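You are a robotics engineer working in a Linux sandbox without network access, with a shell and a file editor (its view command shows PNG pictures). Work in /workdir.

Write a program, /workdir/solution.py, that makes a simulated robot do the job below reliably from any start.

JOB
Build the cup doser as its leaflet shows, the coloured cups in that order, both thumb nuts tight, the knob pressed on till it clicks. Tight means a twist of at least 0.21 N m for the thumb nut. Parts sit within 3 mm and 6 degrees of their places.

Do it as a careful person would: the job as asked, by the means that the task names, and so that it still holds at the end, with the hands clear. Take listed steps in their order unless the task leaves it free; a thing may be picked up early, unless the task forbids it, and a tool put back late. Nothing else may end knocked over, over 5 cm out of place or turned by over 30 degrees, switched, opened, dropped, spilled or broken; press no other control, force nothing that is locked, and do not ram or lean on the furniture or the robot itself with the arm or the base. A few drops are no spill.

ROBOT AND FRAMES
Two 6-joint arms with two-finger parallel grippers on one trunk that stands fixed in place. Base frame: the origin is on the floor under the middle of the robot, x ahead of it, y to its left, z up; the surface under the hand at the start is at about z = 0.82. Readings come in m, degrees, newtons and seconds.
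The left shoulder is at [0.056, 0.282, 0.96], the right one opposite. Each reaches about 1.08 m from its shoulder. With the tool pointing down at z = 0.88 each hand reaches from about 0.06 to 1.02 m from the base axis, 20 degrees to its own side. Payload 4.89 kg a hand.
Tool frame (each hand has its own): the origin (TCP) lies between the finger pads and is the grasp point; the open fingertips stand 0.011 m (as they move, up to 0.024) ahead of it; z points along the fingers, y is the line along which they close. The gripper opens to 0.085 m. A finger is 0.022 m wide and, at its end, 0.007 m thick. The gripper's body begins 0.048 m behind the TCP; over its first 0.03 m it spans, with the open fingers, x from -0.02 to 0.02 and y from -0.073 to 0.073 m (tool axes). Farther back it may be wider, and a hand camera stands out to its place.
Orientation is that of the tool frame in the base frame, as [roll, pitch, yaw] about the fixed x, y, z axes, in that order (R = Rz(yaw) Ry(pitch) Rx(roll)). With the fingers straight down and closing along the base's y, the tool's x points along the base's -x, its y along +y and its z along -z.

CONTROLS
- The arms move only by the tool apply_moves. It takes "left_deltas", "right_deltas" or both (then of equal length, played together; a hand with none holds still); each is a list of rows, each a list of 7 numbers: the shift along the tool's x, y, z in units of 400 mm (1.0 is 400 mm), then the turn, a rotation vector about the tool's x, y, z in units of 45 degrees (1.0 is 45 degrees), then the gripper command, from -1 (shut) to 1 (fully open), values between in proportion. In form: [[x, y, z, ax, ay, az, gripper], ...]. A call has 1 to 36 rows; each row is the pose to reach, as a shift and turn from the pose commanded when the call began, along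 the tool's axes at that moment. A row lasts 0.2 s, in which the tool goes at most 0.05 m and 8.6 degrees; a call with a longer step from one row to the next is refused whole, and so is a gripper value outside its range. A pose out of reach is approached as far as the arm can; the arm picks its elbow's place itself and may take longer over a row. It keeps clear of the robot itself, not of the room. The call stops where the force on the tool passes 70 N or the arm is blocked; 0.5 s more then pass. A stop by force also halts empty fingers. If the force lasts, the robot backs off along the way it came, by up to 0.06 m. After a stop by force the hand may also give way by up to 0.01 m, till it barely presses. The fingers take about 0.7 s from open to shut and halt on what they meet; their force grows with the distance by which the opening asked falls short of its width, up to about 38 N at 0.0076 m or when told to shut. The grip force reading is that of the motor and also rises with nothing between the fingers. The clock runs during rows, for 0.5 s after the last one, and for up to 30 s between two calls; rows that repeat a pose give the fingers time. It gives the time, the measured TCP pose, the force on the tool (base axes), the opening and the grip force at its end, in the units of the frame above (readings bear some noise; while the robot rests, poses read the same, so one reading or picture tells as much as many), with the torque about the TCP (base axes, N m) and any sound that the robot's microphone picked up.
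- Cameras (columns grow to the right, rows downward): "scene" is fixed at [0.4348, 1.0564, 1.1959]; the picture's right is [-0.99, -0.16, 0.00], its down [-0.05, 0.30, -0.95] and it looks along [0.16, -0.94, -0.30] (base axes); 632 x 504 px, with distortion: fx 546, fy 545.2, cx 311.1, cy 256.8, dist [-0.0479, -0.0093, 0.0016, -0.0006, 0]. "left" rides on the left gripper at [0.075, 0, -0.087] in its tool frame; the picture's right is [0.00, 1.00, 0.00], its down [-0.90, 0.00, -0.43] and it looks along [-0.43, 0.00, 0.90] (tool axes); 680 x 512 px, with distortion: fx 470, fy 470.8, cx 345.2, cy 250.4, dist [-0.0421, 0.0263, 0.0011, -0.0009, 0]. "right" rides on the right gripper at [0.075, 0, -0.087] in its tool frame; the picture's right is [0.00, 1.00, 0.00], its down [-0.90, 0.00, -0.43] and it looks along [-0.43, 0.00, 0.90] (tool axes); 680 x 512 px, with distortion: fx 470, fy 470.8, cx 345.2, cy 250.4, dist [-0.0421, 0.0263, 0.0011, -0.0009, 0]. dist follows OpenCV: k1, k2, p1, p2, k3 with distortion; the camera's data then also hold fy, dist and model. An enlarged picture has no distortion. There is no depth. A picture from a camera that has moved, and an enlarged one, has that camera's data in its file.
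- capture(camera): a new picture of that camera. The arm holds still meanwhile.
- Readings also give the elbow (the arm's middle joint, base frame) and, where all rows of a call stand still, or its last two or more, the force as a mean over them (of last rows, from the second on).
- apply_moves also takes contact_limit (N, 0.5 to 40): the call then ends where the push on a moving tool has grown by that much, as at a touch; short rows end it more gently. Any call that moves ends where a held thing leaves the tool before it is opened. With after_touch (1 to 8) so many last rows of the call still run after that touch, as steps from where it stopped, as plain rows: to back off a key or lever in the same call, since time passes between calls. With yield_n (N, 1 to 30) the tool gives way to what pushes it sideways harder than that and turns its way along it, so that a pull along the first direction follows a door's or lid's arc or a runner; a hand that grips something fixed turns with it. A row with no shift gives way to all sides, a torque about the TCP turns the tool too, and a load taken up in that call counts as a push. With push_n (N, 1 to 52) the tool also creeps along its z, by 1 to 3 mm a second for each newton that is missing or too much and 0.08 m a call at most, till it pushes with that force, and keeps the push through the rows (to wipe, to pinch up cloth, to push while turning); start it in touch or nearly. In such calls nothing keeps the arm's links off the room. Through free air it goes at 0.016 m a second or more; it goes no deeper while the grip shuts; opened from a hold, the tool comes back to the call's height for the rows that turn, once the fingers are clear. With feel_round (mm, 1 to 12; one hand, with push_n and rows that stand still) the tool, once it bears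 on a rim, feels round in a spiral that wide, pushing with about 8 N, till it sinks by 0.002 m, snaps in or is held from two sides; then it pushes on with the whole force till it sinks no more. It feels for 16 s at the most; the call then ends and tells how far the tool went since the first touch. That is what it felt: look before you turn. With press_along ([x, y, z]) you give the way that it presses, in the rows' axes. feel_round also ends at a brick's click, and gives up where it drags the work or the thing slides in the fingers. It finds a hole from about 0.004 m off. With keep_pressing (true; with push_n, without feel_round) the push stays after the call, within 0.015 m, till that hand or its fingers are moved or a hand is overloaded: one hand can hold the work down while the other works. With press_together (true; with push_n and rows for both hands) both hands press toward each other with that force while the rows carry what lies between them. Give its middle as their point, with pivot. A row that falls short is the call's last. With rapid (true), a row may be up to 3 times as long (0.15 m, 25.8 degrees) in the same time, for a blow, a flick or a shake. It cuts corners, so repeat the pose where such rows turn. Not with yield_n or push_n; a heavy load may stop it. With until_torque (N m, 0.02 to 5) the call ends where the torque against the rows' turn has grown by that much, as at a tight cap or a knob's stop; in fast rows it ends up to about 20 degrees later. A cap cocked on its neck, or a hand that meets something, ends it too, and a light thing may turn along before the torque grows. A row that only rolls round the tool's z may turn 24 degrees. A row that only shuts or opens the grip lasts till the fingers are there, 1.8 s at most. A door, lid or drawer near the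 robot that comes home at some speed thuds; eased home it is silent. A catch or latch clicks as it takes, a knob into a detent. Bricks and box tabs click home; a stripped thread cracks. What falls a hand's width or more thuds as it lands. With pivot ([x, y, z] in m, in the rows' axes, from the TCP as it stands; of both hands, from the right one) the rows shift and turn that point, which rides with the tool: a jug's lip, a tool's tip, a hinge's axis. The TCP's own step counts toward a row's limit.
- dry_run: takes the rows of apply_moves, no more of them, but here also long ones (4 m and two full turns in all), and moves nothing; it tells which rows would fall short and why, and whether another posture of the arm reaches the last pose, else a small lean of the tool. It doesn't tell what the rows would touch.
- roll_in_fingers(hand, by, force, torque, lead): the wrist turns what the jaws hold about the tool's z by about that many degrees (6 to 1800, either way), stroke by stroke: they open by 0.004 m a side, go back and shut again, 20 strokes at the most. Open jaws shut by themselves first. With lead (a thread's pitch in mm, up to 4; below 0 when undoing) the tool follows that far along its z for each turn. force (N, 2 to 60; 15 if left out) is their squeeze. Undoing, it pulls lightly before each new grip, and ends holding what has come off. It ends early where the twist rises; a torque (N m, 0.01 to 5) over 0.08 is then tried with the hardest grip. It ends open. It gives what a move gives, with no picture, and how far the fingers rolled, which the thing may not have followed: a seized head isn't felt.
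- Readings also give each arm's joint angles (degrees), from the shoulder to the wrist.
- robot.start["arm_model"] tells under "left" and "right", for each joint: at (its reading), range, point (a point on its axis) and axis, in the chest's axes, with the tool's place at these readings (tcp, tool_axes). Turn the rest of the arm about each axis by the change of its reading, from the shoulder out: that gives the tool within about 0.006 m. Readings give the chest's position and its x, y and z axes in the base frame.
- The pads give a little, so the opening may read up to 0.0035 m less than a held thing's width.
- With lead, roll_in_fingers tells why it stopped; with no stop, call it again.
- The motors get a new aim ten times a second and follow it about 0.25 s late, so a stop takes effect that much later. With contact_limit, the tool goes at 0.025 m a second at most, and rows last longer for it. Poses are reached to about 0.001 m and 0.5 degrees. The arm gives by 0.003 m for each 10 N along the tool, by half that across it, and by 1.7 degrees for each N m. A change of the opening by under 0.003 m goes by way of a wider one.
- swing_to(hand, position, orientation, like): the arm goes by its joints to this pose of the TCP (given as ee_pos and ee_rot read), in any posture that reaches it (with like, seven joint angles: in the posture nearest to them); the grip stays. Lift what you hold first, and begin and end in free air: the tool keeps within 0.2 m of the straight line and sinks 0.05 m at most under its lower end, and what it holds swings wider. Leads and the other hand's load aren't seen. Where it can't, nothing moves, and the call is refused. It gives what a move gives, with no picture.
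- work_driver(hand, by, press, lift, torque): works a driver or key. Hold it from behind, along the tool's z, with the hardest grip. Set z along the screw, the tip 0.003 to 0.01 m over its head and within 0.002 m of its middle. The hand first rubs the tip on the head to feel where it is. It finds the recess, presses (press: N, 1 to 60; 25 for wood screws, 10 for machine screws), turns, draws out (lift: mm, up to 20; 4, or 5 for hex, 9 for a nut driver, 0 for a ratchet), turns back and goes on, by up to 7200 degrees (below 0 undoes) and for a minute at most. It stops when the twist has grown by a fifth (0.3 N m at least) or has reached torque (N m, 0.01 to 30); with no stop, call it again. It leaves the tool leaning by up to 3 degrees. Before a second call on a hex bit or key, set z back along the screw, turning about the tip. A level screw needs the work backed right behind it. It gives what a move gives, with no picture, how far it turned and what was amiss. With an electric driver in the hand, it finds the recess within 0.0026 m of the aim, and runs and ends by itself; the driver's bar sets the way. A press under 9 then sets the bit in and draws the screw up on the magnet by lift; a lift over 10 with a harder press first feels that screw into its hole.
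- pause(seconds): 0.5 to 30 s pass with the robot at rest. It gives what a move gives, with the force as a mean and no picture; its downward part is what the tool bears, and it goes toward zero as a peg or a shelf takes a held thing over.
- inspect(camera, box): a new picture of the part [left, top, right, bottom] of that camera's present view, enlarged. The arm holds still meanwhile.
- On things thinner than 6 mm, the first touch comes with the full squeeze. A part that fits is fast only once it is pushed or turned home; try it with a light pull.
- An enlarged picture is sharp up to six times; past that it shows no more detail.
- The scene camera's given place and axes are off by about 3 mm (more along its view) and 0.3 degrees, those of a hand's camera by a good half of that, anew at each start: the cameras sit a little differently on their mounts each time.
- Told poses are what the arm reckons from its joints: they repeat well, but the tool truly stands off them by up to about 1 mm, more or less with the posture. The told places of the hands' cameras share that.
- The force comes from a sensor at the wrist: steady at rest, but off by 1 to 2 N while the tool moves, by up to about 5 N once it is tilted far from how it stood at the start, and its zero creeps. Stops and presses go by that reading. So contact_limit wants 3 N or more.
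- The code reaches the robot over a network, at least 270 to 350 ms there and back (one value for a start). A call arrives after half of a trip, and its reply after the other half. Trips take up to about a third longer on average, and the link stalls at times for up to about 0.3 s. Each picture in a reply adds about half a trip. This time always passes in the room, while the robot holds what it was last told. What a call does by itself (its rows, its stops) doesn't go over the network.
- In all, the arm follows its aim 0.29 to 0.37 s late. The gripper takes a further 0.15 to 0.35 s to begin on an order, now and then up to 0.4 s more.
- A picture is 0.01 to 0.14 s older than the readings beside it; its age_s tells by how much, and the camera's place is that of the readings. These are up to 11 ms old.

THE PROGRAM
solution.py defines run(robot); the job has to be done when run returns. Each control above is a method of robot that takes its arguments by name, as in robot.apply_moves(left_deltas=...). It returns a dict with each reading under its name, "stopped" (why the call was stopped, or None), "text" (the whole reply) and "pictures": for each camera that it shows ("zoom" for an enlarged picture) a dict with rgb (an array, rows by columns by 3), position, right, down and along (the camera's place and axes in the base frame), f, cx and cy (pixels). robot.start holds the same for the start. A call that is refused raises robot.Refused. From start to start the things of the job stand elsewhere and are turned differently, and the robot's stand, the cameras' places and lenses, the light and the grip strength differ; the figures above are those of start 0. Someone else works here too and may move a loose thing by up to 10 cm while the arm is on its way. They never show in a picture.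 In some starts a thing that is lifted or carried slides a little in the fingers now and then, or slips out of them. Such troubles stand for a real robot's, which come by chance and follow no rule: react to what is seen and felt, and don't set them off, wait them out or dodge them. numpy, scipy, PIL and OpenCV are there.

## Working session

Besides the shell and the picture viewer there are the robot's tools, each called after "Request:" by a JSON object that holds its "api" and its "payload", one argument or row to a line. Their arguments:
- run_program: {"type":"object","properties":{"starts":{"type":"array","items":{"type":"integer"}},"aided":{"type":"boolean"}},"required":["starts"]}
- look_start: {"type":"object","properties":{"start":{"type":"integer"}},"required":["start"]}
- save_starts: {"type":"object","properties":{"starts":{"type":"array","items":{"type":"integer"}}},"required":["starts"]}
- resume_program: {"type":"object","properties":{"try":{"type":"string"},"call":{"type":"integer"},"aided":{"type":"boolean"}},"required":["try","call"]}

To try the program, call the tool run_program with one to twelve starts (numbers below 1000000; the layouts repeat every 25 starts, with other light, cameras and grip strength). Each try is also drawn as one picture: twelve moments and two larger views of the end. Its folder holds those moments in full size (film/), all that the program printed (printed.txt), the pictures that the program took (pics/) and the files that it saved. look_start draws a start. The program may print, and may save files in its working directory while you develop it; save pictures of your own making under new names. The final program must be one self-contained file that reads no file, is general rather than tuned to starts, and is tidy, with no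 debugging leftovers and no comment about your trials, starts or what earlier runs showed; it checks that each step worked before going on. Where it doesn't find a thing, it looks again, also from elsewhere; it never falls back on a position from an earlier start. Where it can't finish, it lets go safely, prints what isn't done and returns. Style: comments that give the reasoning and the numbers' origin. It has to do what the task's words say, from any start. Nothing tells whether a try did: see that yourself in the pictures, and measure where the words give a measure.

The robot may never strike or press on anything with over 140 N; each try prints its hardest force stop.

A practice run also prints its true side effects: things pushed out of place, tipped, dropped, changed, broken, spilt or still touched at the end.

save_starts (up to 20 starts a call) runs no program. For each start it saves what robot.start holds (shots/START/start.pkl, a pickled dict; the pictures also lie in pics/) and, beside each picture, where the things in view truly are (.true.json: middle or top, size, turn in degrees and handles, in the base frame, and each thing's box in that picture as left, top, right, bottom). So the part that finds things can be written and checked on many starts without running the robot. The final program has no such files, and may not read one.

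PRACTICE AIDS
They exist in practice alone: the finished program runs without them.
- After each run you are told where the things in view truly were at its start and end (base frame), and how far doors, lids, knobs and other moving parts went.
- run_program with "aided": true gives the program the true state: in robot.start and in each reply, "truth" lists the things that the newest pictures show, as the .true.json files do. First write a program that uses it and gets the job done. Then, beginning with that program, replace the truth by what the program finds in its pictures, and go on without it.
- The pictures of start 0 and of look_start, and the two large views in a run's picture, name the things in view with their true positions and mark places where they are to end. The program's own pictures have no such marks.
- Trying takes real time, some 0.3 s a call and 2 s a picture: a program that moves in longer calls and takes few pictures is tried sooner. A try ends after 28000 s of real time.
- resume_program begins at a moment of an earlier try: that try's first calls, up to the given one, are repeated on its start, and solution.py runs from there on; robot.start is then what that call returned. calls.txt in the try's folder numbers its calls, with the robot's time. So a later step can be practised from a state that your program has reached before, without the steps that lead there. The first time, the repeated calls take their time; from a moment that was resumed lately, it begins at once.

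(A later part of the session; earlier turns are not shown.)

```bash
cd /workdir && sed -n 330,640p src/h_job.py; cat src/i_run.py; cat dev.py
```

```text
        rest = [thing for thing in self.bench.things() if thing not in turning]

        def tried(angle):
            things = [Thing(part.shape, self.about_spindle(angle) @ part.T) for part in turning]
            fit(things[0], pictures, (0.7, 0.7, 0.5, 0.2, 0.2, 3), others=rest + things, reach=2.5 * MM,
                riders=things[1:])
            shares, counts = zip(*(edge_share(thing, pictures, rest + things) for thing in things))
            return np.dot(shares, counts) / max(sum(counts), 1), things

        share, things = tried(0)
        if share < 0.7:  # its rim and hub fit at any angle and give a share of about a half
            share, things = max([(share + 0.05, things), *map(tried, range(-28, 29, 4))], key=lambda item: item[0])
        for part, thing in zip(turning, things):
            part.T = thing.T
        log('wheel', ((things[0].T[:3, 3] - self.bench.base.T[:3, 3]) / MM).round(2), 'askew %.2f' % self.askew(WHEEL), 'share %.2f' % share)

    def seat(self, step, picture=None):
        """Where a step's part is to end. A picture taken close by tells it better than the memory."""
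        base, others = Thing(BASE, self.bench.base.T), self.bench.things()[1:]
        carrier = WHEEL if step.kind in CUP.values() else BRIDGE if step.kind is THROAT else None
        if not carrier:
            if picture:
                fit(base, [picture], (0.6, 0.6, 0.5, 0.02, 0.02, 0.05), others=others, reach=1.5 * MM)
                log('base', ((base.T[:3, 3] - self.bench.base.T[:3, 3]) / MM).round(2), '%.2f %d' % edge_share(base, [picture], others))
            return base.T @ pose(step.place)
        thing = self.built(carrier)[0]
        if picture and carrier is WHEEL:
            self.read_wheel([picture])
        elif picture:
            fit(thing, [picture], (0.7, 0.7, 0.5, 0.2, 0.2, 0.3), others=others, reach=2 * MM)
        frame = pose([*thing.T[:2, 3], base.T[2, 3]], turn('z', heading(base.T) + self.askew(carrier)))
        return frame @ pose(step.place)

    def on_seat(self, part, step, proud):
        """Is a part, as last measured, in its place or at most so proud of it? The job allows 3 mm and 6 degrees."""
        kind, seat = part.shape, self.seat(step)
        off = part.middle - carry(seat, kind.middle)
        upright = lean(part.T) < 5 or (kind.two_ended and lean(part.T) > 175)
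        square = kind is not BRIDGE or abs(wrapped(heading(part.T) - heading(seat))) < 5
        return upright and square and np.hypot(*off[:2]) < 2.5 * MM and -2.5 * MM < off[2] < proud + 2.5 * MM

    def seen_on_seat(self, arm, part, step, proud):
        """Does a picture from where the hand is show a part in its place, or so proud of it?"""
        pictures, others = [arm.look()], self.bench.things(part)
        if part.shape in CUP.values():  # it may have turned the wheel as it went in
            self.read_wheel(pictures)
        thing = Thing(part.shape, shifted(squared(part.T, self.seat(step), part.shape.period), proud * UP))
        fit(thing, pictures, (0.7, 0.7, 2, 1, 1, 2), others=others)
        share = edge_share(thing, pictures, others)[0]
        log('check', part.shape.name, 'share %.2f' % share, ((thing.middle - carry(self.seat(step), part.shape.middle)) / MM).round(1), 'lean %.1f' % lean(thing.T))
        show(pictures, [thing], others)
        return share > 0.35 and self.on_seat(thing, step, proud)

    def put_in(self, arm, put, step):
        """Lower the held part onto its pin or into its hole, till it is felt and seen to rest there."""
        part = arm.load
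        for _ in range(4):
            self.travel(arm, shifted(put, (step.rise + 0.022) * UP))
            picture = self.measure_load(arm)
            if not picture:
                raise Mishap('the %s is not seen in the fingers' % part.shape.name)
            goal = squared(part.T, self.seat(step, picture), part.shape.period)
            if not close_to(goal @ inverse(arm.grasp), put, 5 * MM, 6):  # it has slid, so the hand needs other room
                goal = plan_put(self.bench, arm, [(0, goal)])
                if goal is None:
                    break
                put = goal @ inverse(arm.grasp)
                continue

            def lowered():
                # The arm gives 3 mm for 10 N, so aiming 2 mm too deep presses only lightly.
                arm.move(shifted(arm.T, (goal[2, 3] - part.T[2, 3] - 2 * MM) * UP), pace=0.005, contact_limit=TOUCH)
                log('lowered', arm.reply['stopped'] and 'touch', ((part.T[:3, 3] - goal[:3, 3]) / MM).round(1), arm.force.round(1), arm.heard)
                deep_enough = part.T[2, 3] - goal[2, 3] < step.proud + 3.5 * MM
                return deep_enough and self.seen_on_seat(arm, part, step, step.proud)

            self.settle(arm, shifted(goal @ inverse(arm.grasp), (step.rise + 4 * MM) * UP))
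            if lowered():
                return
            arm.play([arm.row(arm.T, arm.T)] * 3, push_n=TOUCH, feel_round=3,
                     press_along=(arm.T[:3, :3].T @ -UP).tolist())
            log('felt', tail(arm.reply), ((part.T[:3, 3] - goal[:3, 3]) / MM).round(1), arm.force.round(1))
            if lowered():
                return
            arm.move(shifted(arm.T, (goal[2, 3] + step.rise + 0.022 - part.T[2, 3]) * UP), pace=0.01)
        raise Mishap('the %s does not go in' % part.shape.name)

    def come_over(self, tool, opening):
        """Bring the hand that reaches it best to 20 mm above a tool pose."""
        arm = next((arm for _, arm in self.arms_for(tool[:3, 3]) if arm.reaches(tool)), None)
        if arm is None:
            raise Trouble('the doser is out of reach')
        arm.opening = opening
        self.travel(arm, shifted(tool, 0.02 * UP))
        return arm

    def tighten(self, nut, step):
        """Run a nut down its thread with a light grip, then twist it tight with the hardest."""
        width = np.ptp(NUT.hull[:, 0])
        # Each spell of three turns takes the fingertips from 7 mm to 3 mm above the bridge.
        tool = pose(self.seat(step)[:3, 3] + (7 * MM + fingertip(width)) * UP, tool_axes(0))
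        arm = self.come_over(tool, width + 14 * MM)
        self.feel_to(arm, tool)
        margins = itertools.chain((1.25, 1.25), itertools.repeat(1.1))  # a weak grip may not reach the full margin
        for _ in range(8):
            self.settle(arm, tool)
            if not arm.screw(1080, LEAD) or not self.seen_on_seat(arm, nut, step, 0):
                continue
            self.settle(arm, shifted(tool, -3 * MM * UP))
            zero, twists = arm.twist, [0, 0]
            arm.grip(0)
            # The twist grows by about 0.01 N m a degree till the pads ride over a corner. It is read
            # at rest, but wavers, so it counts only as far as two readings bear it out.
            while len(twists) < 21 and sorted(twists)[-2] < 1.25 * TIGHT:
                arm.move(arm.T @ pose(axes=turn('z', 4 if twists[-1] < 1.25 * TIGHT else 1.5)))
                twists.append(arm.twist - zero)
            log('twists', np.round(twists, 2), arm.reply[arm.name + '_grasp_force'], arm.heard)
            arm.grip(width + 14 * MM)
            if sorted(twists)[-2] >= next(margins) * TIGHT:
                arm.move(shifted(arm.T, 0.04 * UP), pace=0.015)
                return
        raise Mishap('the thumb nut does not get tight')

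    def press(self, knob, step):
        """Press the knob home with the shut fingertips, unless it has clicked already."""
        if any('snap' in arm.heard or 'click' in arm.heard for arm in self.arms):
            return
        tool = pose(self.seat(step)[:3, 3] + (KNOB.height + fingertip(0)) * UP, tool_axes(0))
        arm = self.come_over(tool, 0)
        arm.move(shifted(tool, -0.01 * UP), pace=0.003, contact_limit=25)  # its catch takes at about 5 N
        log('pressed', arm.reply['stopped'] and 'touch', ((arm.T[:3, 3] - tool[:3, 3]) / MM).round(1), arm.force.round(1), arm.heard)
        arm.move(shifted(tool, 0.03 * UP), pace=0.01)
        arm.grip(OPEN)
        if not self.seen_on_seat(arm, knob, step, 0):
            raise Mishap('the knob is not home')

    def make_room(self, part):
        """Move a loose neighbour away from a part that cannot be gripped."""
        neighbours = [other for other in self.bench.loose()
                      if other is not part and other.T is not None and not other.shape.period]
        for other in sorted(neighbours, key=lambda other: apart(other.middle, part.middle)):
            if apart(other.middle, part.middle) < 0.13:
                self.locate(other)
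                plan = plan_regrasp(self.bench, self.arms_for(other.middle), other, other.middle, part.middle)
                if plan:
                    return self.shift(other, plan)
        raise Trouble('there is no room to grip the %s' % part.shape.name)

    def shift(self, part, plan):
        log('shift', part.shape.name, plan.arm.name, 'tilt', plan.hold.tilt, 'cost %.1f' % plan.cost, tool_angles(plan.take).round(), tool_angles(plan.put).round(), 'to', plan.goal[:3, 3].round(3), 'lean %.0f' % lean(plan.goal))
        self.grasp(part, plan)
        self.lift(plan.arm)
        self.set_down(plan.arm, plan.goal)

    def bring(self, part, step):
        """Bring a part to its seat, or else set it down better. Tells whether it is on its seat."""
        arms, seat = self.arms_for(part.middle), self.seat(step)
        plan = plan_carry(self.bench, arms, part, [(0, seat)], step.tilts)
        if not plan:
            plan = plan_regrasp(self.bench, arms, part, seat[:3, 3])
            if plan:
                part.failures.append((plan.arm, plan.hold.tilt))
                self.shift(part, plan)
            else:
                self.make_room(part)
            return False
        arm = plan.arm
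        log('plan', arm.name, 'tilt', plan.hold.tilt, 'cost %.1f' % plan.cost, tool_angles(plan.take).round(), tool_angles(plan.put).round())
        part.failures.append((arm, plan.hold.tilt))  # should another attempt be needed, it is to differ
        for hand in self.arms:
            hand.heard = ''
        self.grasp(part, plan)
        self.lift(arm)
        self.put_in(arm, plan.put, step)
        self.let_go(arm)
        return self.seen_on_seat(arm, part, step, step.proud)

    def persist(self, attempt, failure, times=12):
        """Repeat an attempt till it tells of success; after a mishap, get the hands free first."""
        upset = False
        for _ in range(times):
            try:
                if upset:
                    self.recover()
                    upset = False
                if attempt():
                    return
            except Mishap as mishap:
                print('Trying again:', mishap)
                upset = True
        raise Trouble(failure)

    def install(self, step, panel):
        kind, place = step.kind, self.seat(step)[:3, 3]
        part = min((part for part in self.bench.loose() if part.shape is kind), key=lambda p: p.distance_to(place))

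        def attempt():
            if kind in CUP.values() and part.distance_to(self.bench.at(0, 0)) < 0.1:
                self.read_wheel(self.view_doser())  # a cup has fallen on it or caught in it
            self.bench.perches = [(kind, shifted(self.seat(other), share * other.proud * UP)) for other in panel
                                  if other in self.todo for share in ((0, 0.5, 1) if kind is NUT else [0])]
            if part.T is None and part.distance_to(place) < 0.02:
                part.T = self.seat(step)  # it may have fallen into place
            self.locate(part)
            if not (self.on_seat(part, step, step.proud) or self.bring(part, step)):
                return False
            if kind is NUT:
                self.tighten(part, step)
            if kind is KNOB:
                self.press(part, step)
            return True

        self.persist(attempt, 'the %s could not be put in' % kind.name)
        if kind is not WHEEL:
            part.T = squared(part.T, self.seat(step), kind.period)
        self.bench.built.append(part)
        self.todo.remove(step)

    def view_doser(self):
        return self.two_views(self.bench.at(0, 0, 40), (0.27, 0.32))

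    def true_wheel(self):
        """Turn the wheel back by one of its cups if it has moved. Gives pictures of the doser."""
        # A degree moves a cup by 0.84 mm, and the play of cup and wheel adds up to 0.9 mm.
        pictures, limits = [], itertools.chain((1.5, 1.5, 2), itertools.repeat(2.4))

        def attempt():
            pictures[:] = self.view_doser()
            self.read_wheel(pictures)
            askew = self.askew(WHEEL)
            if abs(askew) < next(limits):
                return True
            plans = [(plan_carry(self.bench, self.arms_for(cup.middle), cup, [(0, cup.T)], (-30, 20)), cup)
                     for cup in self.built(*CUP.values())]
            plan, cup = min(plans, key=lambda item: item[0].cost if item[0] else np.inf)
            if plan:
                log('turn back', '%.1f' % askew, cup.shape.name, tool_angles(plan.take).round())
                cup.failures.append((plan.arm, plan.hold.tilt))
                self.grasp(cup, plan)
                plan.arm.load = None
                angles = np.linspace(0, -askew - 0.7 * np.sign(askew), 5)[1:]  # and on, to take up the play
                plan.arm.move(*(self.about_spindle(angle) @ plan.arm.T for angle in angles),
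                              pace=0.003, contact_limit=TOUCH)
                self.let_go(plan.arm)
                for part in self.built(WHEEL, *CUP.values()):
                    part.T = self.about_spindle(-askew) @ part.T
            return False

        self.persist(attempt, 'the wheel stands askew', 6)
        return pictures

    def review(self, pictures):
        """The built parts that the pictures show not to be in their places."""
        amiss = []
        for part in self.bench.built:
            others = self.bench.things(part)
            thing = fit(Thing(part.shape, part.T), pictures, (1, 1, 1, 1, 1, 1), others=others, reach=2 * MM)
            share, count = edge_share(thing, pictures, others)
            log('review', part.shape.name, '%.2f %d' % (share, count), ((thing.middle - part.middle) / MM).round(1))
            if count > 30 and (share < 0.25 or not close_to(thing.T, part.T, 3 * MM, 6)):
                amiss.append(part.shape.name)
        show(pictures, self.bench.built, self.bench.things())
        return amiss

    def prepare(self):
        self.find_base()
        pictures = []
        for arm in self.arms:
            self.tune(arm)
            pictures += self.sweep(arm)
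        self.take_stock(pictures)

    def build(self):
        for panel in PANELS:
            for step in panel:
                if step in self.todo:
                    checkpoint(self, step.kind.name)
                    self.install(step, panel)
            if panel[0].kind in CUP.values() and not self.built(SPACER):
                self.true_wheel()
        amiss = self.review(self.true_wheel())
        if amiss:
            raise Trouble('these are no longer seen in their places: ' + ', '.join(amiss))

    def withdraw(self):
        """Set down whatever is held and take the hands clear."""

        def attempt():
            self.recover()
            for arm in self.arms:
                arm.opening = OPEN
                if not self.parked(arm):
                    self.drive(arm, self.parking(arm))
            return True

        if self.bench:
            self.persist(attempt, 'the hands could not be taken clear', 3)



def run(robot):
    job = Job(robot)
    try:
        job.prepare()
        job.build()
        print('The doser is built.')
    except Trouble as trouble:
        print('Stopped, because %s.' % trouble)
        print('Not done:', ', '.join(step.kind.name for step in job.todo) or 'the last check')
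    try:
        job.withdraw()
    except Trouble as trouble:
        print('Stopped, because %s.' % trouble)

# ---- development harness
import pickle, os, time, traceback, re
np.set_printoptions(suppress=True, linewidth=200)
class Counting:
    def __init__(s, robot, n=0): s._r=robot; s.n=n; s.start=robot.start; s.Refused=robot.Refused; s.clock=0
    def __getattr__(s, name):
        f=getattr(s._r,name)
        def g(*a,**k):
            s.n+=1; r=f(*a,**k); s.clock=r.get('clock',s.clock)
            if r.get('heard') and r['heard']!='snap': log('HEARD',r['heard'])
            if r.get('stopped') and 'as much as was asked' not in r['stopped'] and name=='apply_moves': log('STOP',r['stopped'][:140])
            return r
        return g
ROBOT=[None]
def tail(r): return ' | '.join(l for l in r['text'].split('\n') if not re.match(r'(left|right)_|chest|clock|(left|right) joints',l))[:260]
def log(*a):
    if ROBOT[0] is None: return
    with open('log.txt','a') as f: print('[%d]'%ROBOT[0].n,*a,file=f,flush=True)
_print=print
def print(*a,**k):
    if "file" in k or ROBOT[0] is None: return _print(*a,**k)
    log('##',*a); _print('[%d]'%ROBOT[0].n,*a,flush=True)
def show(pictures,things,others=()):
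    for i,p in enumerate(pictures):
        im=p.rgb[...,::-1].copy()
        for t in things:
            if t is None: continue
            P,tg=outline(p,t,others)
            if len(P)<4: continue
            _,miss,clear=find_edges(p,P,tg,0.7*MM)
            for uv,c in zip(p.project(P),clear): cv2.circle(im,tuple(np.round(uv*16).astype(int)),16,(0,255,0) if c>.5 else (255,0,255),-1,cv2.LINE_AA,4)
        cv2.imwrite('o%03d%s.jpg'%(ROBOT[0].n,'ab'[i] if len(pictures)==2 else ''),im[::-1,::-1],[cv2.IMWRITE_JPEG_QUALITY,80])
def checkpoint(job,tag):
    log('=====',tag,'t=%.0f cpu=%.0f'%(ROBOT[0].clock,time.process_time()))
    th=lambda t:(t.T,t.last_seen)
    b=job.bench; steps=[s for p in PANELS for s in p]
    st=dict(n=ROBOT[0].n,tag=tag,base=b.base.T,parts=[th(p) for p in b.parts],built=[b.parts.index(p) for p in b.built],todo=[steps.index(s) for s in job.todo],
        arms=[{k:(b.parts.index(v) if k=='load' and v else v) for k,v in vars(a).items() if k not in('robot','reply','lens')}|dict(lens={k:(v[:,:,:0] if k=='rgb' else v) for k,v in a.lens.items()}) for a in job.arms])
    pickle.dump(st,open('c%03d.pkl'%st['n'],'wb'))
def restore(robot,path):
    st=pickle.load(open(path,'rb')); r=ROBOT[0]=Counting(robot,st['n']) if robot else None; job=Job.__new__(Job); job.bench=b=Bench(Thing(BASE,st['base']))
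    for p,(T,l) in zip(b.parts,st['parts']): p.T,p.last_seen=T,l
    steps=[s for p in PANELS for s in p]
    b.built=[b.parts[i] for i in st['built']]; job.arms=[]; job.todo=[steps[i] for i in st.get('todo',range(15))]
    for d in st['arms']:
        a=Arm.__new__(Arm); a.heard=''; a.jammed=False; vars(a).update(d); a.robot=r; a.reply=robot and robot.start
        if a.load is not None: a.load=b.parts[a.load]
        job.arms.append(a)
    return job
def finish(job,fresh):
    try:
        if fresh: job.prepare(); log('missing',[p.shape.name for p in job.bench.parts if p.T is None])
        job.build(); print('Done.')
    except Trouble as t: print('Stopped:',t,[s.kind.name for s in job.todo]); checkpoint(job,'stopped')
    except Exception: print(traceback.format_exc()[-900:])
    try: job.withdraw()
    except Exception: print(traceback.format_exc()[-900:])
    import resource; log('end t=%.0f cpu=%.0f rss=%d'%(ROBOT[0].clock,time.process_time(),resource.getrusage(0).ru_maxrss/1e3))
```

```bash
cd /workdir && cat src/g_plan.py; cat off.py; cat t12.py
```

```text
# ---------------------------------------------------------------- planning

PAD_HALF, PAD_LENGTH = 11 * MM, 35 * MM
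PITCHES = (-36, 72)  # beyond these the camera or the wrist meets the bench
LEAST_ROOM = 1.6 * MM  # what the pictures and the arm may be off by together
RELEASE = 8 * MM  # by how much the fingers open to let go


class Hold:
    """One way to hold a part: the tool's pose in the part's axes, and the width between the pads."""

    def __init__(self, tool, width, tilt, cost):
        self.tool, self.width, self.tilt, self.cost = tool, width, tilt, cost


@functools.lru_cache(None)
def holds(kind):
    """All good ways to hold a part, but for turns about its axis. Tilt is the tool's angle to that axis."""
    if kind is BRIDGE:  # across it; best at its middle, with the fingertips reaching past its underside
        width = np.ptp(kind.blocks[0][0])
        return [Hold(pose([0, y, fingertip(width) + tips * MM], tool_axes(90)), width, 0, cost + 20 * abs(y))
                for tips, cost in ((-4, -0.4), (2.5, 0.25), (5.8, 3)) for y in (0, -0.06, 0.06)]
    side = kind.turned[0][1]
    heights = np.arange(0.25 * MM, kind.height, 0.5 * MM)
    radii = np.interp(heights, side[:, 1], side[:, 0])
    found = []
    for tilt, z, depth in itertools.product(
            range(-180, 180, 10), np.arange(kind.height - 3 * MM, 2 * MM, -2.5 * MM), (3 * MM, 5 * MM, 8 * MM)):
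        axes = tool_axes(0, tilt)
        along, across = (heights - z) * axes[2, 2] - depth, (heights - z) * axes[2, 0]
        between = (along < 0) & (along > -PAD_LENGTH) & (np.abs(across) < PAD_HALF)
        width = 2 * radii[between].max()
        touched = heights[between & (2 * radii > width - 0.3 * MM)]
        if width > 0.06 or np.ptp(touched) < 6 * MM or (depth != 5 * MM and abs(axes[2, 2]) > 0.8):
            continue
        tool = pose(z * UP - (fingertip(width) - depth) * axes[:, 2], axes)
        # Nothing but the pads may touch the part.
        fingers = kind.distance(carry(tool, finger_points(width + 6 * MM))).min()
        hand = (kind.distance(carry(tool, HAND_BALLS[:, :3])) - HAND_BALLS[:, 3]).min()
        if min(fingers, hand) > 2.4 * MM:
            # A long line of touch keeps the part from swivelling; near the pad's end it may slip out.
            shallow = np.interp(-along[np.isin(heights, touched)].min(), [3 * MM, 7 * MM, 14 * MM], [2, 0.5, 0])
            found.append(Hold(tool, width, tilt, np.interp(np.ptp(touched), [6 * MM, 16 * MM], [1, 0]) + shallow))
    return found


def spins(kind):
    return np.array([pose(axes=turn('z', angle)) for angle in range(0, 360, 180 if kind is BRIDGE else 10)])


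def awkwardness(arm, poses):
    """A cost for each tool pose; infinite where it is out of reach or leans too far."""
    yaw, pitch, roll = tool_angles(poses)
    cost = np.abs(yaw) / 300 + np.abs(pitch) / 80 + np.abs(roll) / 25
    allowed = (pitch > PITCHES[0]) & (pitch < PITCHES[1]) & (np.abs(roll) < 26) & (np.abs(yaw) < 172)
    return np.where(allowed & arm.links(poses)[0], cost, np.inf)


def way_in(poses):
    """For tool poses, the steepest way along which the open fingers slide past a part."""
    closing = poses[..., :3, 1]
    return unit(UP - closing * closing[..., 2:])


def tightness(bench, arm, part, poses, width, opening):
    """A cost for each tool pose by the room there and on the way down to it; infinite if there is too little."""
    room = np.full(len(poses), FAR)
    for rise in (0, 0.012, 0.026, 0.05):
        left = room > LEAST_ROOM
        stations = poses[left].copy()
        stations[:, :3, 3] += rise * way_in(stations)
        # The hand and the arm are less well known than the fingers, so they need more room.
        least = np.minimum(room[left], bench.arm_room(arm, stations, part) - 3 * MM)
        for gap in (opening, width)[:1 if rise else 2]:
            fits = least > LEAST_ROOM
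            least[fits] = np.minimum(least[fits], bench.finger_room(stations[fits], gap, part))
        room[left] = least
    return np.interp(room, [LEAST_ROOM, 4 * MM, 8 * MM, 20 * MM], [2.5, 0.9, 0.25, 0], np.inf)


def best_pose(bench, arm, part, poses, costs, width, play):
    """Of many tool poses the cheapest that has room, as cost, index and opening."""
    costs, best = costs + awkwardness(arm, poses), (np.inf, None, None)
    order = np.argsort(costs)
    for start in range(0, len(order), 72):
        batch = order[start:start + 72]
        batch = batch[costs[batch] < best[0]]
        for extra, penalty in play:
            batch = batch[costs[batch] + penalty < best[0]]
            if len(batch):
                opening = min(width + extra, OPEN)
                total = costs[batch] + penalty + tightness(bench, arm, part, poses[batch], width, opening)
                best = min(best, (total.min(), batch[total.argmin()], opening), key=lambda item: item[0])
    return best


class Plan:
    """Which arm takes a part how, and the part's and the tool's poses where it is to go."""

    def __init__(self, cost, arm, hold, opening, start, take, put):
        self.cost, self.arm, self.hold, self.opening = cost, arm, hold, opening
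        self.start, self.take = start, take  # the start may have a two-ended part the other way up
        self.goal, self.put = put @ inverse(take) @ start, put


def plan_carry(bench, arms, part, goals, tilts=(-180, 180)):
    """The best plan to bring a part to one of some (cost, pose) goals, or None. Arms come with costs too."""
    kind, best = part.shape, None
    ends = [part.T]
    if kind.two_ended:
        ends.append(part.T @ pose(kind.height * UP, turn('x', 180)))
    goal_costs, goal_poses = (np.array(column) for column in zip(*goals))
    turns = np.array([pose(axes=turn('z', angle)) for angle in range(0, 360, kind.period or 10)])
    options = []
    for (arm_cost, arm), T, hold in itertools.product(arms, ends, holds(kind)):
        if tilts[0] <= hold.tilt <= tilts[1]:
            # Turn a leaning part's holds so that one of them closes level.
            level = pose(axes=turn('z', np.degrees(np.arctan2(T[2, 1], T[2, 0])))) if not kind.period else np.eye(4)
            grips = level @ spins(kind) @ hold.tool
            least = awkwardness(arm, T @ grips).min()
            if least < np.inf:
                puts = (goal_poses[:, None] @ turns @ hold.tool).reshape(-1, 4, 4)
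                least += 0 if kind.period else (awkwardness(arm, puts) + np.repeat(goal_costs, len(turns))).min()
            shunned = sum(failed is arm and abs(tilt - hold.tilt) < 15 for failed, tilt in part.failures)
            options.append((arm_cost + hold.cost + abs(hold.tilt) / 100 + 0.7 * shunned, least, arm, T, hold, grips))
    for cost, least, arm, T, hold, grips in sorted(options, key=lambda option: option[0] + option[1]):
        if not cost + least < (best.cost - 0.3 if best else np.inf):
            break
        # The turn in the hand matters only for a part that is not round.
        for group in (grips[:, None] if kind.period else [grips]):
            take_cost, index, opening = best_pose(
                bench, arm, part, T @ group, 0, hold.width, ((18 * MM, 0), (11 * MM, 0.5), (7 * MM, 1.5)))
            if cost + take_cost >= (best.cost if best else np.inf):
                continue
            puts = (goal_poses[:, None] @ turns @ (group[index] if kind.period else hold.tool)).reshape(-1, 4, 4)
            swing = np.abs(wrapped(np.degrees(np.arctan2(puts[:, 1, 1], puts[:, 0, 1])
                                              - np.arctan2(*(T @ group[index])[1::-1, 1])))) / 600
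            put_cost, chosen, _ = best_pose(
                bench, arm, part, puts, np.repeat(goal_costs, len(turns)) + swing, hold.width, ((RELEASE, 0),))
            if cost + take_cost + put_cost < (best.cost if best else np.inf):
                best = Plan(cost + take_cost + put_cost, arm, hold, opening, T, T @ group[index], puts[chosen])
    return best


def free_spots(bench, part, towards, shunned=None):
    """Level places with room for a part and the fingers, as (cost, point on the ground)."""
    spots = np.array([bench.at(x, side * y) for x in range(-30, 131, 16) for y in range(170, 480, 16)
                      for side in (-1, 1)])
    heights = bench.height(spots[:, None] + ring(part.shape.size + 12 * MM, 12), part)
    spots[:, 2] = heights.max(axis=1)
    level = (np.ptp(heights, axis=1) == 0) & (spots[:, 2] < bench.at(0, 0, BOARD_Z + 1)[2])
    room = bench.room(spots + 8 * MM * UP, part, part.shape.size, ground=False)
    costs = np.where(level & (room > 12 * MM), 40 * (FAR - room), np.inf)
    costs += 4 * np.linalg.norm(spots - towards, axis=1) + 3 * np.abs(spots[:, 0] - bench.at(20, 0)[0])
    if shunned is not None:
        costs[np.linalg.norm(spots - shunned, axis=1) < 0.15] = np.inf
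    found = []
    while len(found) < 5 and np.isfinite(costs.min()):
        found.append((costs.min(), spots[costs.argmin()]))
        costs[np.linalg.norm(spots - found[-1][1], axis=1) < 0.06] = np.inf
    return found


def resting_on(kind, spot, axes):
    """The pose of a part, so turned, whose middle is over a spot and which touches the ground there."""
    return pose(spot - axes @ kind.middle - ((kind.hull - kind.middle) @ axes.T)[:, 2].min() * UP, axes)


def plan_regrasp(bench, arms, part, towards, shunned=None):
    """A plan to set a part down better: upright, else lying so that it can be stood up, else only with more room."""
    kind, spots = part.shape, free_spots(bench, part, towards, shunned)
    # To stand a lying part up, the hand leans to its upper end; there is most room towards the robot.
    ways = [[(0, np.eye(3))],
            [(abs(yaw - 180) / 90, turn('z', yaw) @ turn('y', kind.lying)) for yaw in range(90, 271, 30)],
            [(0, turn('y', 180))]]
    for way in ways[:0 if not spots else 1 if kind.period else 3]:
        plan = plan_carry(bench, arms, part, [
            (cost + more, resting_on(kind, spot, axes)) for cost, spot in spots for more, axes in way])
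        if plan:
            return plan
    return None


def plan_put(bench, arm, goals):
    """Of some (cost, pose) goals for the held part, the best one that has room as it is held. Or None."""
    kind = arm.load.shape
    turns = [pose(axes=turn('z', angle)) for angle in range(0, 360, kind.period or 10)]
    costs, poses = (np.array(column) for column in zip(*[(cost, T @ spin) for cost, T in goals for spin in turns]))
    index = best_pose(bench, arm, arm.load, poses @ inverse(arm.grasp), costs, arm.gap, ((RELEASE, 0),))[1]
    return None if index is None else poses[index]


def plan_set_aside(bench, arm):
    """The pose in which to set the held part down: upright if that can be done, at worst as it was."""
    kind = arm.load.shape
    goals = [(cost + (angle > 0) * 5, resting_on(kind, spot, turn('z', yaw) @ turn('y', angle)))
             for cost, spot in free_spots(bench, arm.load, arm.load.middle)
             for angle in ([0] if kind.period else [0, kind.lying]) for yaw in range(0, 360, 30 if angle else 360)]
    goal = plan_put(bench, arm, goals) if goals else None
    return arm.load.taken_from if goal is None else goal


def plan_route(bench, arm, goal):
    """Poses for the tool to go through to a goal, or None."""
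    start, load = arm.T, arm.load
    points = np.vstack([finger_points(arm.gap), finger_points(max(arm.gap, arm.opening))])
    if load:
        points = np.vstack([points, carry(arm.grasp, load.shape.skin)])

    def room(stations):
        path = np.array([start] + way_through([start, *stations], 0.015))
        leaving, arriving = (np.linalg.norm(path[:, :3, 3] - T[:3, 3], axis=1) < 0.032 for T in (start, goal))
        rooms = np.minimum(bench.arm_room(arm, path, load, leaving), bench.room(placed(path, points), load).min(axis=1))
        # Near its ends a way cannot have more room than they have.
        rooms[(leaving & (rooms > rooms[0] - MM)) | (arriving & (rooms > max(rooms[-1] - MM, 0)))] = FAR
        return rooms.min()

    def over(T, height, pull, share):
        yaw, pitch, roll = tool_angles(T)
        by = pull * unit((arm.shoulder - T[:3, 3]) * [1, 1, 0]) + max(height - T[2, 3], 0) * UP
        return pose(T[:3, 3] + by, tool_axes(yaw, share * pitch, share * roll))

    routes = [[goal]]
    for share, pull, height in itertools.product((1, 0), (0, 0.06, 0.14), (0.09, 0.12, 0.16, 0.21, 0.28)):
        height += bench.base.T[2, 3]
        routes.append([over(start, min(height, start[2, 3] + 0.03), 0, 1), over(start, height, pull, share),
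                       over(goal, height, pull, share), over(goal, min(height, goal[2, 3] + 0.03), 0, 1), goal])
    rated = []
    for route in routes:
        rated.append((room(route), route))
        if rated[-1][0] > 0.02:
            break
    least, route = max(rated, key=lambda item: item[0])
    return route if least > LEAST_ROOM else None
"""offline helpers: rebuild a Picture of a run at a call number"""
from solution import *
import glob, json, copy
def picfiles(run):
    calls=[int(l.split()[0]) for l in open(run+'/calls.txt') if l.split()[-1] in('capture','inspect')]
    files=sorted(f for f in glob.glob(run+'/pics/*.png') if not os.path.basename(f).startswith('000'))
    return dict(zip(calls,files))
def job_before(run,n):
    cs=[c for c in sorted(glob.glob(run+'/c*.pkl')) if int(os.path.basename(c)[1:-4])<=n]
    return restore(None,cs[-1])
def picture(run,n,job,gap=OPEN,name=None,aim=None):
    f=picfiles(run)[n]; shot=json.load(open(f[:-4]+'.json')); shot['rgb']=cv2.imread(f)[...,::-1].copy()
    name=name or ('left' if 'left' in os.path.basename(f) else 'right')
    arm=copy.copy([a for a in job.arms if a.name==name][0])
    cam=np.column_stack([shot['right'],shot['down'],shot['along']])
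    intool=np.column_stack([[0,1,0],np.cross(CAMERA_ALONG,[0,1,0]),CAMERA_ALONG])
    R=Rotation.from_matrix(cam@intool.T).as_matrix()
    arm.T=pose(np.array(shot['position'])-R@CAMERA+arm.bias,R); arm.gap=gap
    return Picture(shot,arm,aim),arm
from off import *
import time
for s,drop,truth in ((93,(15,42),(0.748, 0.131, 0.913)),(98,(38,98),(0.623, 0.245, 0.892))):
    run='runs/019_start%d'%s; job=job_before(run,74); b=job.bench; part=b.parts[1]; part.lose(); near=b.at(*drop,100)
    pics=[picture(run,n,job,name='left')[0] for n in (77,79,81)]
    print('truth',(carry(inverse(b.base.T),truth)/MM).round())
    near[2]=b.at(0,0,145)[2]
    t=time.time(); th,sc=recognise(b,WHEEL,near,pics,50*MM); print('%.2f'%sc,(carry(inverse(b.base.T),th.middle)/MM).round(),'%.0f'%lean(th.T),'%.1fs'%(time.time()-t))
    res=[]
    for spin in range(0,60,10):
        x=Thing(WHEEL,th.T@pose(axes=turn('z',spin)))
        for reach in (10,5): fit(x,pics,(10,10,10,12,12,8),others=b.things(),reach=reach*MM)
        res.append((edge_share(x,pics,b.things())[0],x))
    sc,x=max(res,key=lambda r:r[0]); print('  refined %.2f'%sc,(carry(inverse(b.base.T),x.middle)/MM).round(),'%.0f'%lean(x.T))
    part.T=x.T; step=job.todo[0]
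    plan=plan_carry(b,job.arms_for(part.middle),part,[(0,job.seat(step))],step.tilts); print(plan and (plan.hold.tilt,tool_angles(plan.take),tool_angles(plan.put)))
print(sorted({h.tilt for h in holds(WHEEL)}))
```

```bash
cd /workdir && cat src/c_vision.py src/d_arm.py
```

```text
# ---------------------------------------------------------------- pictures

def fingertip(gap):
    """How far the fingertips stand ahead of the TCP: 11 mm when open, 24 mm at most, on 57 mm links."""
    return (np.sqrt(57.15 ** 2 - (gap / MM / 2 - 5.9) ** 2) - 32.95) * MM


def ramp(value, none, full):
    return np.clip((value - none) / (full - none), 0, 1)


class Picture:
    """One picture of a hand camera, with the state of that hand."""

    def __init__(self, shot, arm, aim=None):
        self.arm, self.gap = arm, arm.gap
        self.rgb = shot['rgb']
        axes = np.column_stack([shot['right'], shot['down'], shot['along']])
        self.told = pose(shot['position'], Rotation.from_matrix(axes).as_matrix())
        self.told_tool = shifted(arm.T, -arm.bias)
        self.focal = np.array([shot['f'], shot.get('fy', shot['f'])])
        self.centre = np.array([shot['cx'], shot['cy']])
        self.lens = shot.get('dist', np.zeros(5))
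        self.aim = carry(self.told, [0, 0, 0.33]) if aim is None else aim
        # An edge is to count by its contrast, whatever the light. The slopes of the logarithm
        # would peak on its dark side, so these are divided by its bright side instead.
        smooth = self.smooth()
        bright = cv2.blur(cv2.dilate(smooth, None, iterations=4), (3, 3))
        self.slopes = [cv2.Sobel(smooth, cv2.CV_32F, dx, 1 - dx, scale=0.125) / bright for dx in (1, 0)]
        # Most of a picture is plain, so its median slope is the grain.
        self.faint = 0.006 + 3 * float(np.median(np.linalg.norm(self.slopes[0], axis=-1)))
        self.fingers = np.zeros(self.rgb.shape[:2], np.uint8)
        tip, inner = fingertip(self.gap), self.gap / 2 - 0.5 * MM
        for side in (-1, 1):
            corners = [(x * half, side * (inner + y * thick), z) for x in (-1, 1) for y in (0, 1)
                       for half, thick, z in ((0.0125, 0.009, tip + 0.0015), (0.014, 0.018, tip - 0.03),
                                              (0.021, 0.04, tip - 0.05))]
            self.fingers |= self.covered_by(carry(self.tool, corners))

    def smooth(self):
        return cv2.GaussianBlur(self.rgb.astype(np.float32) + 25, (0, 0), 0.9)  # the 25 damps grain in the dark

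    def tone(self):
        return np.log(self.smooth())

    def hues(self):
        """The logarithms of red over green, of green over blue and of the brightness, free of colour cast."""
        rgb = cv2.GaussianBlur(self.rgb.astype(np.float32), (0, 0), 1.0) / self.arm.white.astype(np.float32)
        red, green, blue = np.moveaxis(np.log(rgb + 10), -1, 0)
        return np.array([red - green, green - blue, (red + green + blue) / 3], np.float16)

    def likeness(self, colour):
        """How like a colour of the kit each pixel is, from 0 to 1.

        The limits lie between the values that parts, board and bench show.
        """
        warm, sunny, light = self.hues.astype(np.float32)
        gold = warm / np.maximum(sunny, 0.05)
        grey = [(np.abs(warm), 0.17, 0.1), (np.abs(sunny), 0.2, 0.12)]
        tests = {
            'red': [(warm, 0.25, 0.5), (sunny, 0.45, 0.25)],
            'yellow': [(sunny, 0.3, 0.55), (warm, -0.2, -0.08), (gold, 0.24, 0.16)],
            'brass': [(sunny, 0.15, 0.3), (gold, 0.12, 0.2), (gold, 0.9, 0.6)],
            'green': [(warm, -0.2, -0.35), (sunny, 0.02, 0.15)],
            'navy': [(sunny, -0.19, -0.27), (warm, -0.32, -0.24)],
            'black': grey + [(light, 4.75, 4.35)],
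            'white': grey + [(light, 4.8, 5.15)],
            'metal': grey}
        return np.prod([ramp(*test) for test in tests[colour]], axis=0)

    def rough_edges(self):
        """Widened edges at about a pixel to the millimetre, in 8 maps by direction, and the scale."""
        shrink = min(1.0, 1100 / self.scale(self.aim))
        tone = cv2.resize(self.tone(), None, fx=shrink, fy=shrink, interpolation=cv2.INTER_AREA)
        gx, gy = (cv2.Sobel(tone, cv2.CV_32F, dx, 1 - dx, scale=0.125) for dx in (1, 0))
        seen = cv2.resize(cv2.dilate(self.fingers, None), tone.shape[1::-1], interpolation=cv2.INTER_NEAREST) == 0
        maps = []
        for angle in np.arange(8) * np.pi / 8:
            c, s = np.float32([np.cos(angle), np.sin(angle)])
            true = np.maximum(np.linalg.norm(gx * c + gy * s, axis=-1) - np.linalg.norm(gy * c - gx * s, axis=-1), 0)
            clear = cv2.GaussianBlur(cv2.dilate(true ** 2 / (true ** 2 + 0.028 ** 2), None), (0, 0), 1.0)
            # An expected edge that is missing counts against a pose; a hidden one does not count.
            maps.append(np.pad((clear - 0.3) * seen, 1))
        return np.array(maps, np.float16), shrink

    @property
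    def tool(self):
        return shifted(self.told_tool, self.arm.bias)

    @property
    def camera(self):
        return shifted(self.told @ self.arm.mount, self.arm.bias)

    @property
    def eye(self):
        return self.camera[:3, 3]

    def project(self, points):
        p = carry(inverse(self.camera), points)
        # Far outside the picture the lens formula folds back; the clip keeps such points out.
        x, y = np.moveaxis(np.clip(p[..., :2] / np.maximum(p[..., 2:], 0.005), -1.3, 1.3), -1, 0)
        k1, k2, p1, p2, k3 = self.lens
        r2 = x * x + y * y
        radial = 1 + r2 * (k1 + r2 * (k2 + r2 * k3))
        bent = [x * radial + 2 * p1 * x * y + p2 * (r2 + 2 * x * x),
                y * radial + p1 * (r2 + 2 * y * y) + 2 * p2 * x * y]
        return np.stack(bent, axis=-1) * self.focal + self.centre

    def scale(self, point):
        """Pixels to the metre at a point."""
        return self.focal[0] / max(carry(inverse(self.camera), point)[2], 0.02)

    @staticmethod
    def sample(image, pixels, beyond=0):
        pixels = np.atleast_2d(pixels).astype(np.float32)
        flat = pixels if pixels.ndim == 3 else pixels[None]
        values = cv2.remap(image, flat, None, cv2.INTER_LINEAR, borderValue=(beyond,) * 3)
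        return values if pixels.ndim == 3 else values[0]

    def covered_by(self, points):
        mask = np.zeros(self.rgb.shape[:2], np.uint8)
        outline = cv2.convexHull(np.round(self.project(points) * 8).astype(np.int32))
        return cv2.fillConvexPoly(mask, outline, 1, shift=3)

    def shows(self, points):
        """Which points lie in the picture and not behind a finger?"""
        pixels = self.project(points)
        inside = ((pixels > 3) & (pixels < np.array(self.rgb.shape[1::-1]) - 4)).all(axis=-1)
        between = np.abs(carry(inverse(self.tool), points)[..., 1]) < self.gap / 2 + 0.5 * MM
        return inside & (between | (self.sample(self.fingers, pixels) == 0))

    def flat(self, image, frame, xs, ys):
        """The image laid on the plane z = 0 of a frame: rows along x, columns along y."""
        points = carry(frame, np.stack(np.meshgrid(xs, ys, [0.0], indexing='ij'), axis=-1)[:, :, 0])
        return self.sample(image, self.project(points)), self.shows(points)


def outline(picture, thing, others=()):
    """Points and directions of those edges of a thing that the picture should show."""
    points, tangents = thing.shape.edges(carry(inverse(thing.T), picture.eye))
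    points, tangents = carry(thing.T, points), tangents @ thing.T[:3, :3].T
    seen = picture.shows(points)
    sight = unit(picture.eye - thing.middle)
    for other in others:
        to_other = other.middle - thing.middle
        if other is thing or np.linalg.norm(np.cross(to_other, sight)) > other.shape.size + thing.shape.size:
            continue
        if seen.any():
            back = inverse(other.T)
            seen[seen] = ~other.shape.hides(carry(back, points[seen]), carry(back, picture.eye))
    return points[seen], tangents[seen]


def find_edges(picture, points, tangents, reach):
    """Look across each expected edge, up to reach either way, for the real one.

    Gives the direction of the search, how far along it the edge lies, and its
    clearness from 0 to 1.
    """
    across = unit(np.cross(tangents, points - picture.eye))
    pixels = picture.project(points)
    stride = (picture.project(points + 0.1 * MM * across) - pixels) / (0.1 * MM)
    scale = np.maximum(np.linalg.norm(stride, axis=1), 1.0)
    dx, dy = (stride / scale[:, None]).T[:, :, None, None]
    span = max(reach * np.median(scale), 1.2)
    steps = np.arange(-np.ceil(2 * span) - 1, np.ceil(2 * span) + 2) / 2
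    path = pixels[:, None] + steps[:, None] * (stride / scale[:, None])[:, None]
    gx, gy = (picture.sample(slope, path) for slope in picture.slopes)
    strength = np.linalg.norm(gx * dx + gy * dy, axis=-1)
    skew = np.linalg.norm(gy * dx - gx * dy, axis=-1)
    left, mid, right = strength[:, :-2], strength[:, 1:-1], strength[:, 2:]
    true = np.maximum(mid - 1.5 * skew[:, 1:-1], 0) * ((mid >= left) & (mid > right))
    merit = np.sqrt(true) * np.exp(-(steps[1:-1] / span) ** 2)
    best = np.arange(len(points)), merit.argmax(axis=1)
    bend = np.minimum(left[best] - 2 * mid[best] + right[best], -1e-9)
    offset = steps[1:-1][best[1]] + np.clip(0.25 * (left[best] - right[best]) / bend, -0.25, 0.25)
    return across, offset / scale, true[best] ** 2 / (true[best] ** 2 + picture.faint ** 2)


def edge_equations(picture, thing, others, reach):
    """Points, search directions, misses and weights of a thing's edges in a picture."""
    points, tangents = outline(picture, thing, others)
    if len(points) < 4:
        return np.zeros((0, 3)), np.zeros((0, 3)), np.zeros(0), np.zeros(0)
    across, miss, clear = find_edges(picture, points, tangents, reach)
    pixel = 1 / picture.scale(thing.middle)
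    # Neighbouring points err together, so each counts as good to a pixel and 0.3 mm only.
    weight = clear / (1 + (miss / max(0.4 * reach, 0.5 * pixel)) ** 2) / (pixel ** 2 + (0.3 * MM) ** 2)
    return points, across, miss, weight


def fit(thing, pictures, slack, axes=np.eye(3), others=(), reach=3 * MM, swell=1e-6, riders=()):
    """Move a thing till its edges lie on those in the pictures.

    slack tells how far it may be off along (mm) and about (degrees) the given axes, and
    swell by what share it may look larger or smaller than its shape. Riders move with it.
    """
    spread = np.concatenate([np.multiply(slack[:3], MM), np.radians(slack[3:]), [swell]])
    frame = np.eye(7)
    frame[:6, :6] = np.kron(np.eye(2), axes)
    prior = frame @ np.diag(1 / spread ** 2) @ frame.T
    moved = np.zeros(7)
    for width in np.geomspace(reach, 0.5 * MM, 6).tolist() + [0.5 * MM]:
        normal, pull, middle = prior.copy(), -prior @ moved, thing.middle
        for picture, body in itertools.product(pictures, (thing, *riders)):
            points, across, miss, weight = edge_equations(picture, body, others, width)
            arms = points - middle
            rows = np.column_stack([across, np.cross(arms, across), (arms * across).sum(axis=1)])
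            normal += rows.T @ (rows * weight[:, None])
            pull += rows.T @ (miss * weight)
        step = np.linalg.solve(normal, pull)[:6]
        moved[:6] += step
        for body in (thing, *riders):
            body.T = nudged(body.T, step, middle)
    return thing


def calibrate(arm, base, pictures):
    """Find how the camera really sits on the hand, from views of the base from several sides."""
    # The mount is good to about 1.7 mm and 0.17 degrees; the base stands level.
    spread = np.concatenate([[0.02] * 3, np.radians([0.05, 0.05, 5]), [0.002] * 3, np.radians([0.2] * 3)])
    prior, moved = np.diag(1 / spread ** 2), np.zeros(12)
    for width in np.geomspace(5 * MM, 0.6 * MM, 8):
        normal, pull, middle = prior.copy(), -prior @ moved, base.middle
        for picture in pictures:
            points, across, miss, weight = edge_equations(picture, base, (), width)
            axes = picture.camera[:3, :3]
            rows = np.hstack([across, np.cross(points - middle, across),
                              -across @ axes, -np.cross(points - picture.eye, across) @ axes])
            normal += rows.T @ (rows * weight[:, None])
            pull += rows.T @ (miss * weight)
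        step = np.linalg.solve(normal, pull)
        moved += step
        base.T = nudged(base.T, step[:6], middle)
        arm.mount = arm.mount @ nudged(np.eye(4), step[6:], np.zeros(3))


def edge_share(thing, pictures, others=()):
    """The share of a thing's expected edges that the pictures show, and their number per picture."""
    clearness, views = [np.zeros(0)], 0
    for picture in pictures:
        points, tangents = outline(picture, thing, others)
        if len(points) >= 12:
            _, miss, clear = find_edges(picture, points, tangents, 0.7 * MM)
            tolerance = 0.5 * MM + 0.6 / picture.scale(thing.middle)
            clearness.append(clear * np.exp(-(miss / tolerance) ** 4))
            views += 1
    clearness = np.concatenate(clearness)
    return (clearness.mean(), len(clearness) / views) if views else (0.0, 0)


def white_of(base, pictures):
    """The colour cast of a camera, read off the base's white plate."""
    points = carry(base.T, ring(0.045, 24) * [1, 1.8, 1])
    white = np.median([picture.sample(picture.rgb, picture.project(points)) for picture in pictures], axis=(0, 1))
    return white / white.mean()


# ---------------------------------------------------------------- arms

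OPEN = 0.085
CAMERA = np.array([0.075, 0, -0.087])      # in the tool's axes
CAMERA_ALONG = np.array([-0.431, 0, 0.902])


class Arm:
    """One arm with its gripper and camera."""

    def __init__(self, robot, name):
        self.robot, self.name = robot, name
        self.side = 1 if name == 'left' else -1
        self.mount = np.eye(4)  # the camera's true pose in its told one
        self.white = np.ones(3)  # its colour cast
        self.bias = np.zeros(3)  # added to the told places, so that both arms agree on the base's
        self.opening = OPEN  # as ordered
        self.load, self.grasp = None, None  # the part in the hand, and its pose in the tool's axes
        self.heard = ''  # the sounds picked up during its calls
        self.jammed = False  # against the robot itself
        self.lens = robot.start['pictures'][name]
        self.note(robot.start)
        # Link lengths, from the points that the robot's model gives on the joints' axes.
        model = robot.start['arm_model'][name]
        point, across = np.array(model['point']), np.array(model['axis'][1])
        self.shoulder = point[0] + robot.start['chest position']
        self.offset = (point[6] - point[0]) @ across
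        self.upper, self.fore = (np.linalg.norm(np.cross(point[j] - point[i], across)) for i, j in ((1, 3), (3, 4)))
        self.wrist = abs((point[6] - point[5]) @ model['axis'][5])
        self.hand = (model['tcp'] - point[5]) @ np.array(model['tool_axes'][2])
        self.hand_limit = model['range'][6][1]

    def note(self, reply):
        self.reply = reply
        self.T = pose(reply[self.name + '_ee_pos'] + self.bias, turn('xyz', reply[self.name + '_ee_rot']))
        self.gap = min(reply[self.name + '_finger_gap'], OPEN)
        self.force = np.array(reply[self.name + '_ft_force'])
        self.twist = reply[self.name + '_ft_torque'][2]
        self.last_joint = reply[self.name + '_joint angles'][-1]
        if self.load:
            self.load.T = self.T @ self.grasp
        return reply

    def call(self, control, **arguments):
        try:
            reply = getattr(self.robot, control)(**arguments)
        except self.robot.Refused as refusal:
            raise Mishap('%s was refused: %s' % (control, refusal))
        self.heard += str(reply.get('heard') or '')
        return reply

    def links(self, poses):
        """For tool poses: which are in easy reach, and where the elbow and the wrist's joints lie."""
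        along = poses[:, :3, 2]
        wrist = poses[:, :3, 3] - self.hand * along
        out = wrist - self.shoulder
        level = np.maximum(np.hypot(out[:, 0], out[:, 1]), 0.2)
        swing = np.arctan2(out[:, 1], out[:, 0]) - np.arcsin(self.offset / level)
        ahead = np.column_stack([np.cos(swing), np.sin(swing), 0 * swing])
        across = np.cross(UP, ahead)
        link = np.cross(along, across)
        knuckle = wrist - self.wrist * unit(link)
        outer = knuckle - self.offset * across
        span = outer - self.shoulder
        length = np.linalg.norm(span, axis=1, keepdims=True)
        foot = (length ** 2 + self.upper ** 2 - self.fore ** 2) / (2 * length)
        rise = np.sqrt(np.maximum(self.upper ** 2 - foot ** 2, 0))
        elbow = self.shoulder + foot * unit(span) + rise * np.cross(unit(span), across)
        # The last joint reads 0 with the camera on the side of the wrist's link. It has to get
        # to its angle without passing its limit as the yaw goes there from 0.
        roll = np.degrees(np.arctan2(np.sum(np.cross(poses[:, :3, 0], unit(link)) * along, axis=1),
                                     -np.sum(poses[:, :3, 0] * unit(link), axis=1)))
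        plain = np.degrees(swing - np.arctan2(-poses[:, 0, 1], poses[:, 1, 1]))
        roll = plain + wrapped(roll - plain)
        # Bent outwards, the wrist nears a singular pose; bent inwards by 65 degrees, the hand meets the forearm.
        bend = np.degrees(np.arcsin(np.clip(self.side * np.sum(along * across, axis=1), -1, 1)))
        # The camera stands out, so it may meet the forearm sooner.
        forearm, camera = unit(elbow - outer), poses[:, :3, :3] @ CAMERA + poses[:, :3, 3] - outer
        camera -= forearm * np.maximum(np.sum(camera * forearm, axis=1, keepdims=True), 0)
        easy = ((length[:, 0] < self.upper + self.fore - 0.008) & (length[:, 0] > 0.25) & (bend > -67) & (bend < 50)
                & (np.linalg.norm(camera, axis=1) > 0.1) & (np.abs(roll) < self.hand_limit - 8))
        return easy, elbow, outer, knuckle, wrist

    def reaches(self, *poses):
        return bool(self.links(np.array(poses))[0].all())

    def row(self, T, origin):
        step = inverse(origin) @ T
        spin = Rotation.from_matrix(step[:3, :3]).as_rotvec(degrees=True)
        return [*(step[:3, 3] / 0.4).tolist(), *(spin / 45).tolist(), 2 * float(self.opening) / OPEN - 1]

    def play(self, rows, **options):
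        reply = self.note(self.call('apply_moves', **{self.name + '_deltas': rows}, **options))
        self.jammed |= "the robot's body" in str(reply['stopped'])
        if self.load and ('left the tool' in str(reply['stopped']) or self.gap < 8 * MM):
            part, self.load = self.load, None
            part.lose()
            raise Mishap('the %s slipped out of the fingers' % part.shape.name)
        return reply

    def move(self, *stations, pace=0.04, **options):
        """Go through poses, at most pace a row. Tells whether nothing stopped the move."""
        if self.jammed:  # urged on, the arm may seek another posture and swing through the bench
            raise Trouble('the %s arm is jammed against the robot itself' % self.name)
        path = way_through([self.T, *stations], pace)
        path += [path[-1]] * (1 if options else 2)  # the arm follows 0.3 s late
        origin = self.T
        while path:
            # A call takes 36 rows, and a rotation vector must stay under half a turn.
            count = next((i for i, T in enumerate(path[:36]) if np.trace(origin[:3, :3].T @ T[:3, :3]) < -0.7), 36)
            if self.play([self.row(T, origin) for T in path[:count]], **options)['stopped']:
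                return False
            origin, path = path[:count][-1], path[count:]
        return True

    def grip(self, opening):
        """Order an opening and wait for the fingers."""
        self.opening = min(opening, OPEN)
        return self.play([self.row(self.T, self.T)] * 3)

    def screw(self, degrees, lead):
        """Roll what stands between the fingers clockwise. Tells whether the twist rose."""
        before = self.last_joint
        # Up to 0.08 N m the robot keeps to its light grip.
        reply = self.note(self.call('roll_in_fingers', hand=self.name, by=degrees, torque=0.08, lead=lead))
        log('roll', reply['fingers rolled'], reply['stopped'], self.force, self.last_joint)
        # The wrist ends wound up, maybe by more than half a turn, so its joint tells the way back.
        self.opening, back = self.gap, self.last_joint - before
        self.play([self.row(self.T @ pose(axes=turn('z', angle)), self.T)
                   for angle in np.linspace(0, back, int(abs(back) / 8) + 2)[1:]])
        return bool(reply['stopped'])

    def look(self, at=None, radius=None):
        """A picture; given a ball, an enlarged one of just that."""
        if at is None:
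            return Picture(self.call('capture', camera=self.name)['pictures'][self.name], self)
        lens = self.lens
        rows, columns = lens['rgb'].shape[:2]
        p = carry(inverse(self.T), at) - CAMERA
        depth = max(p @ CAMERA_ALONG, 0.03)
        middle = np.array([p[1], p @ np.cross(CAMERA_ALONG, [0, 1, 0])]) * lens['f'] / depth
        size = np.array([columns, rows])
        half = size / 2 * np.clip(2 * radius * lens['f'] / depth / rows, 0.2, 1)
        middle = np.clip(middle + [lens['cx'], lens['cy']], half, size - half)
        box = np.concatenate([middle - half, middle + half]).round().astype(int).tolist()
        return Picture(self.call('inspect', camera=self.name, box=box)['pictures']['zoom'], self, at)


def way_through(stations, pace):
    """Poses, one a row, that start and end gently. The yaw never passes through 180 degrees."""
    states = np.array([[*T[:3, 3], *tool_angles(T)] for T in stations])
    steps = np.diff(states, axis=0)
    # A row may turn by 8.6 degrees.
    rows = np.maximum(np.linalg.norm(steps[:, :3], axis=1) / pace, np.abs(steps[:, 3:]).sum(axis=1) / 7.5)
    marks = np.concatenate([[0], np.cumsum(rows + 1e-6)])
    speeds = np.ones(int(marks[-1]) + 2)
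    speeds[[0, -1]] = 0.5
    times = np.cumsum(speeds) / speeds.sum() * marks[-1]
    path = np.column_stack([np.interp(times, marks, column) for column in states.T])
    return [pose(state[:3], tool_axes(*state[3:])) for state in path]


def viewpoint(target, distance, yaw, pitch):
    """The tool pose from which the camera looks straight at a target."""
    axes = tool_axes(yaw, pitch)
    return pose(target - axes @ (CAMERA + distance * CAMERA_ALONG), axes)
```

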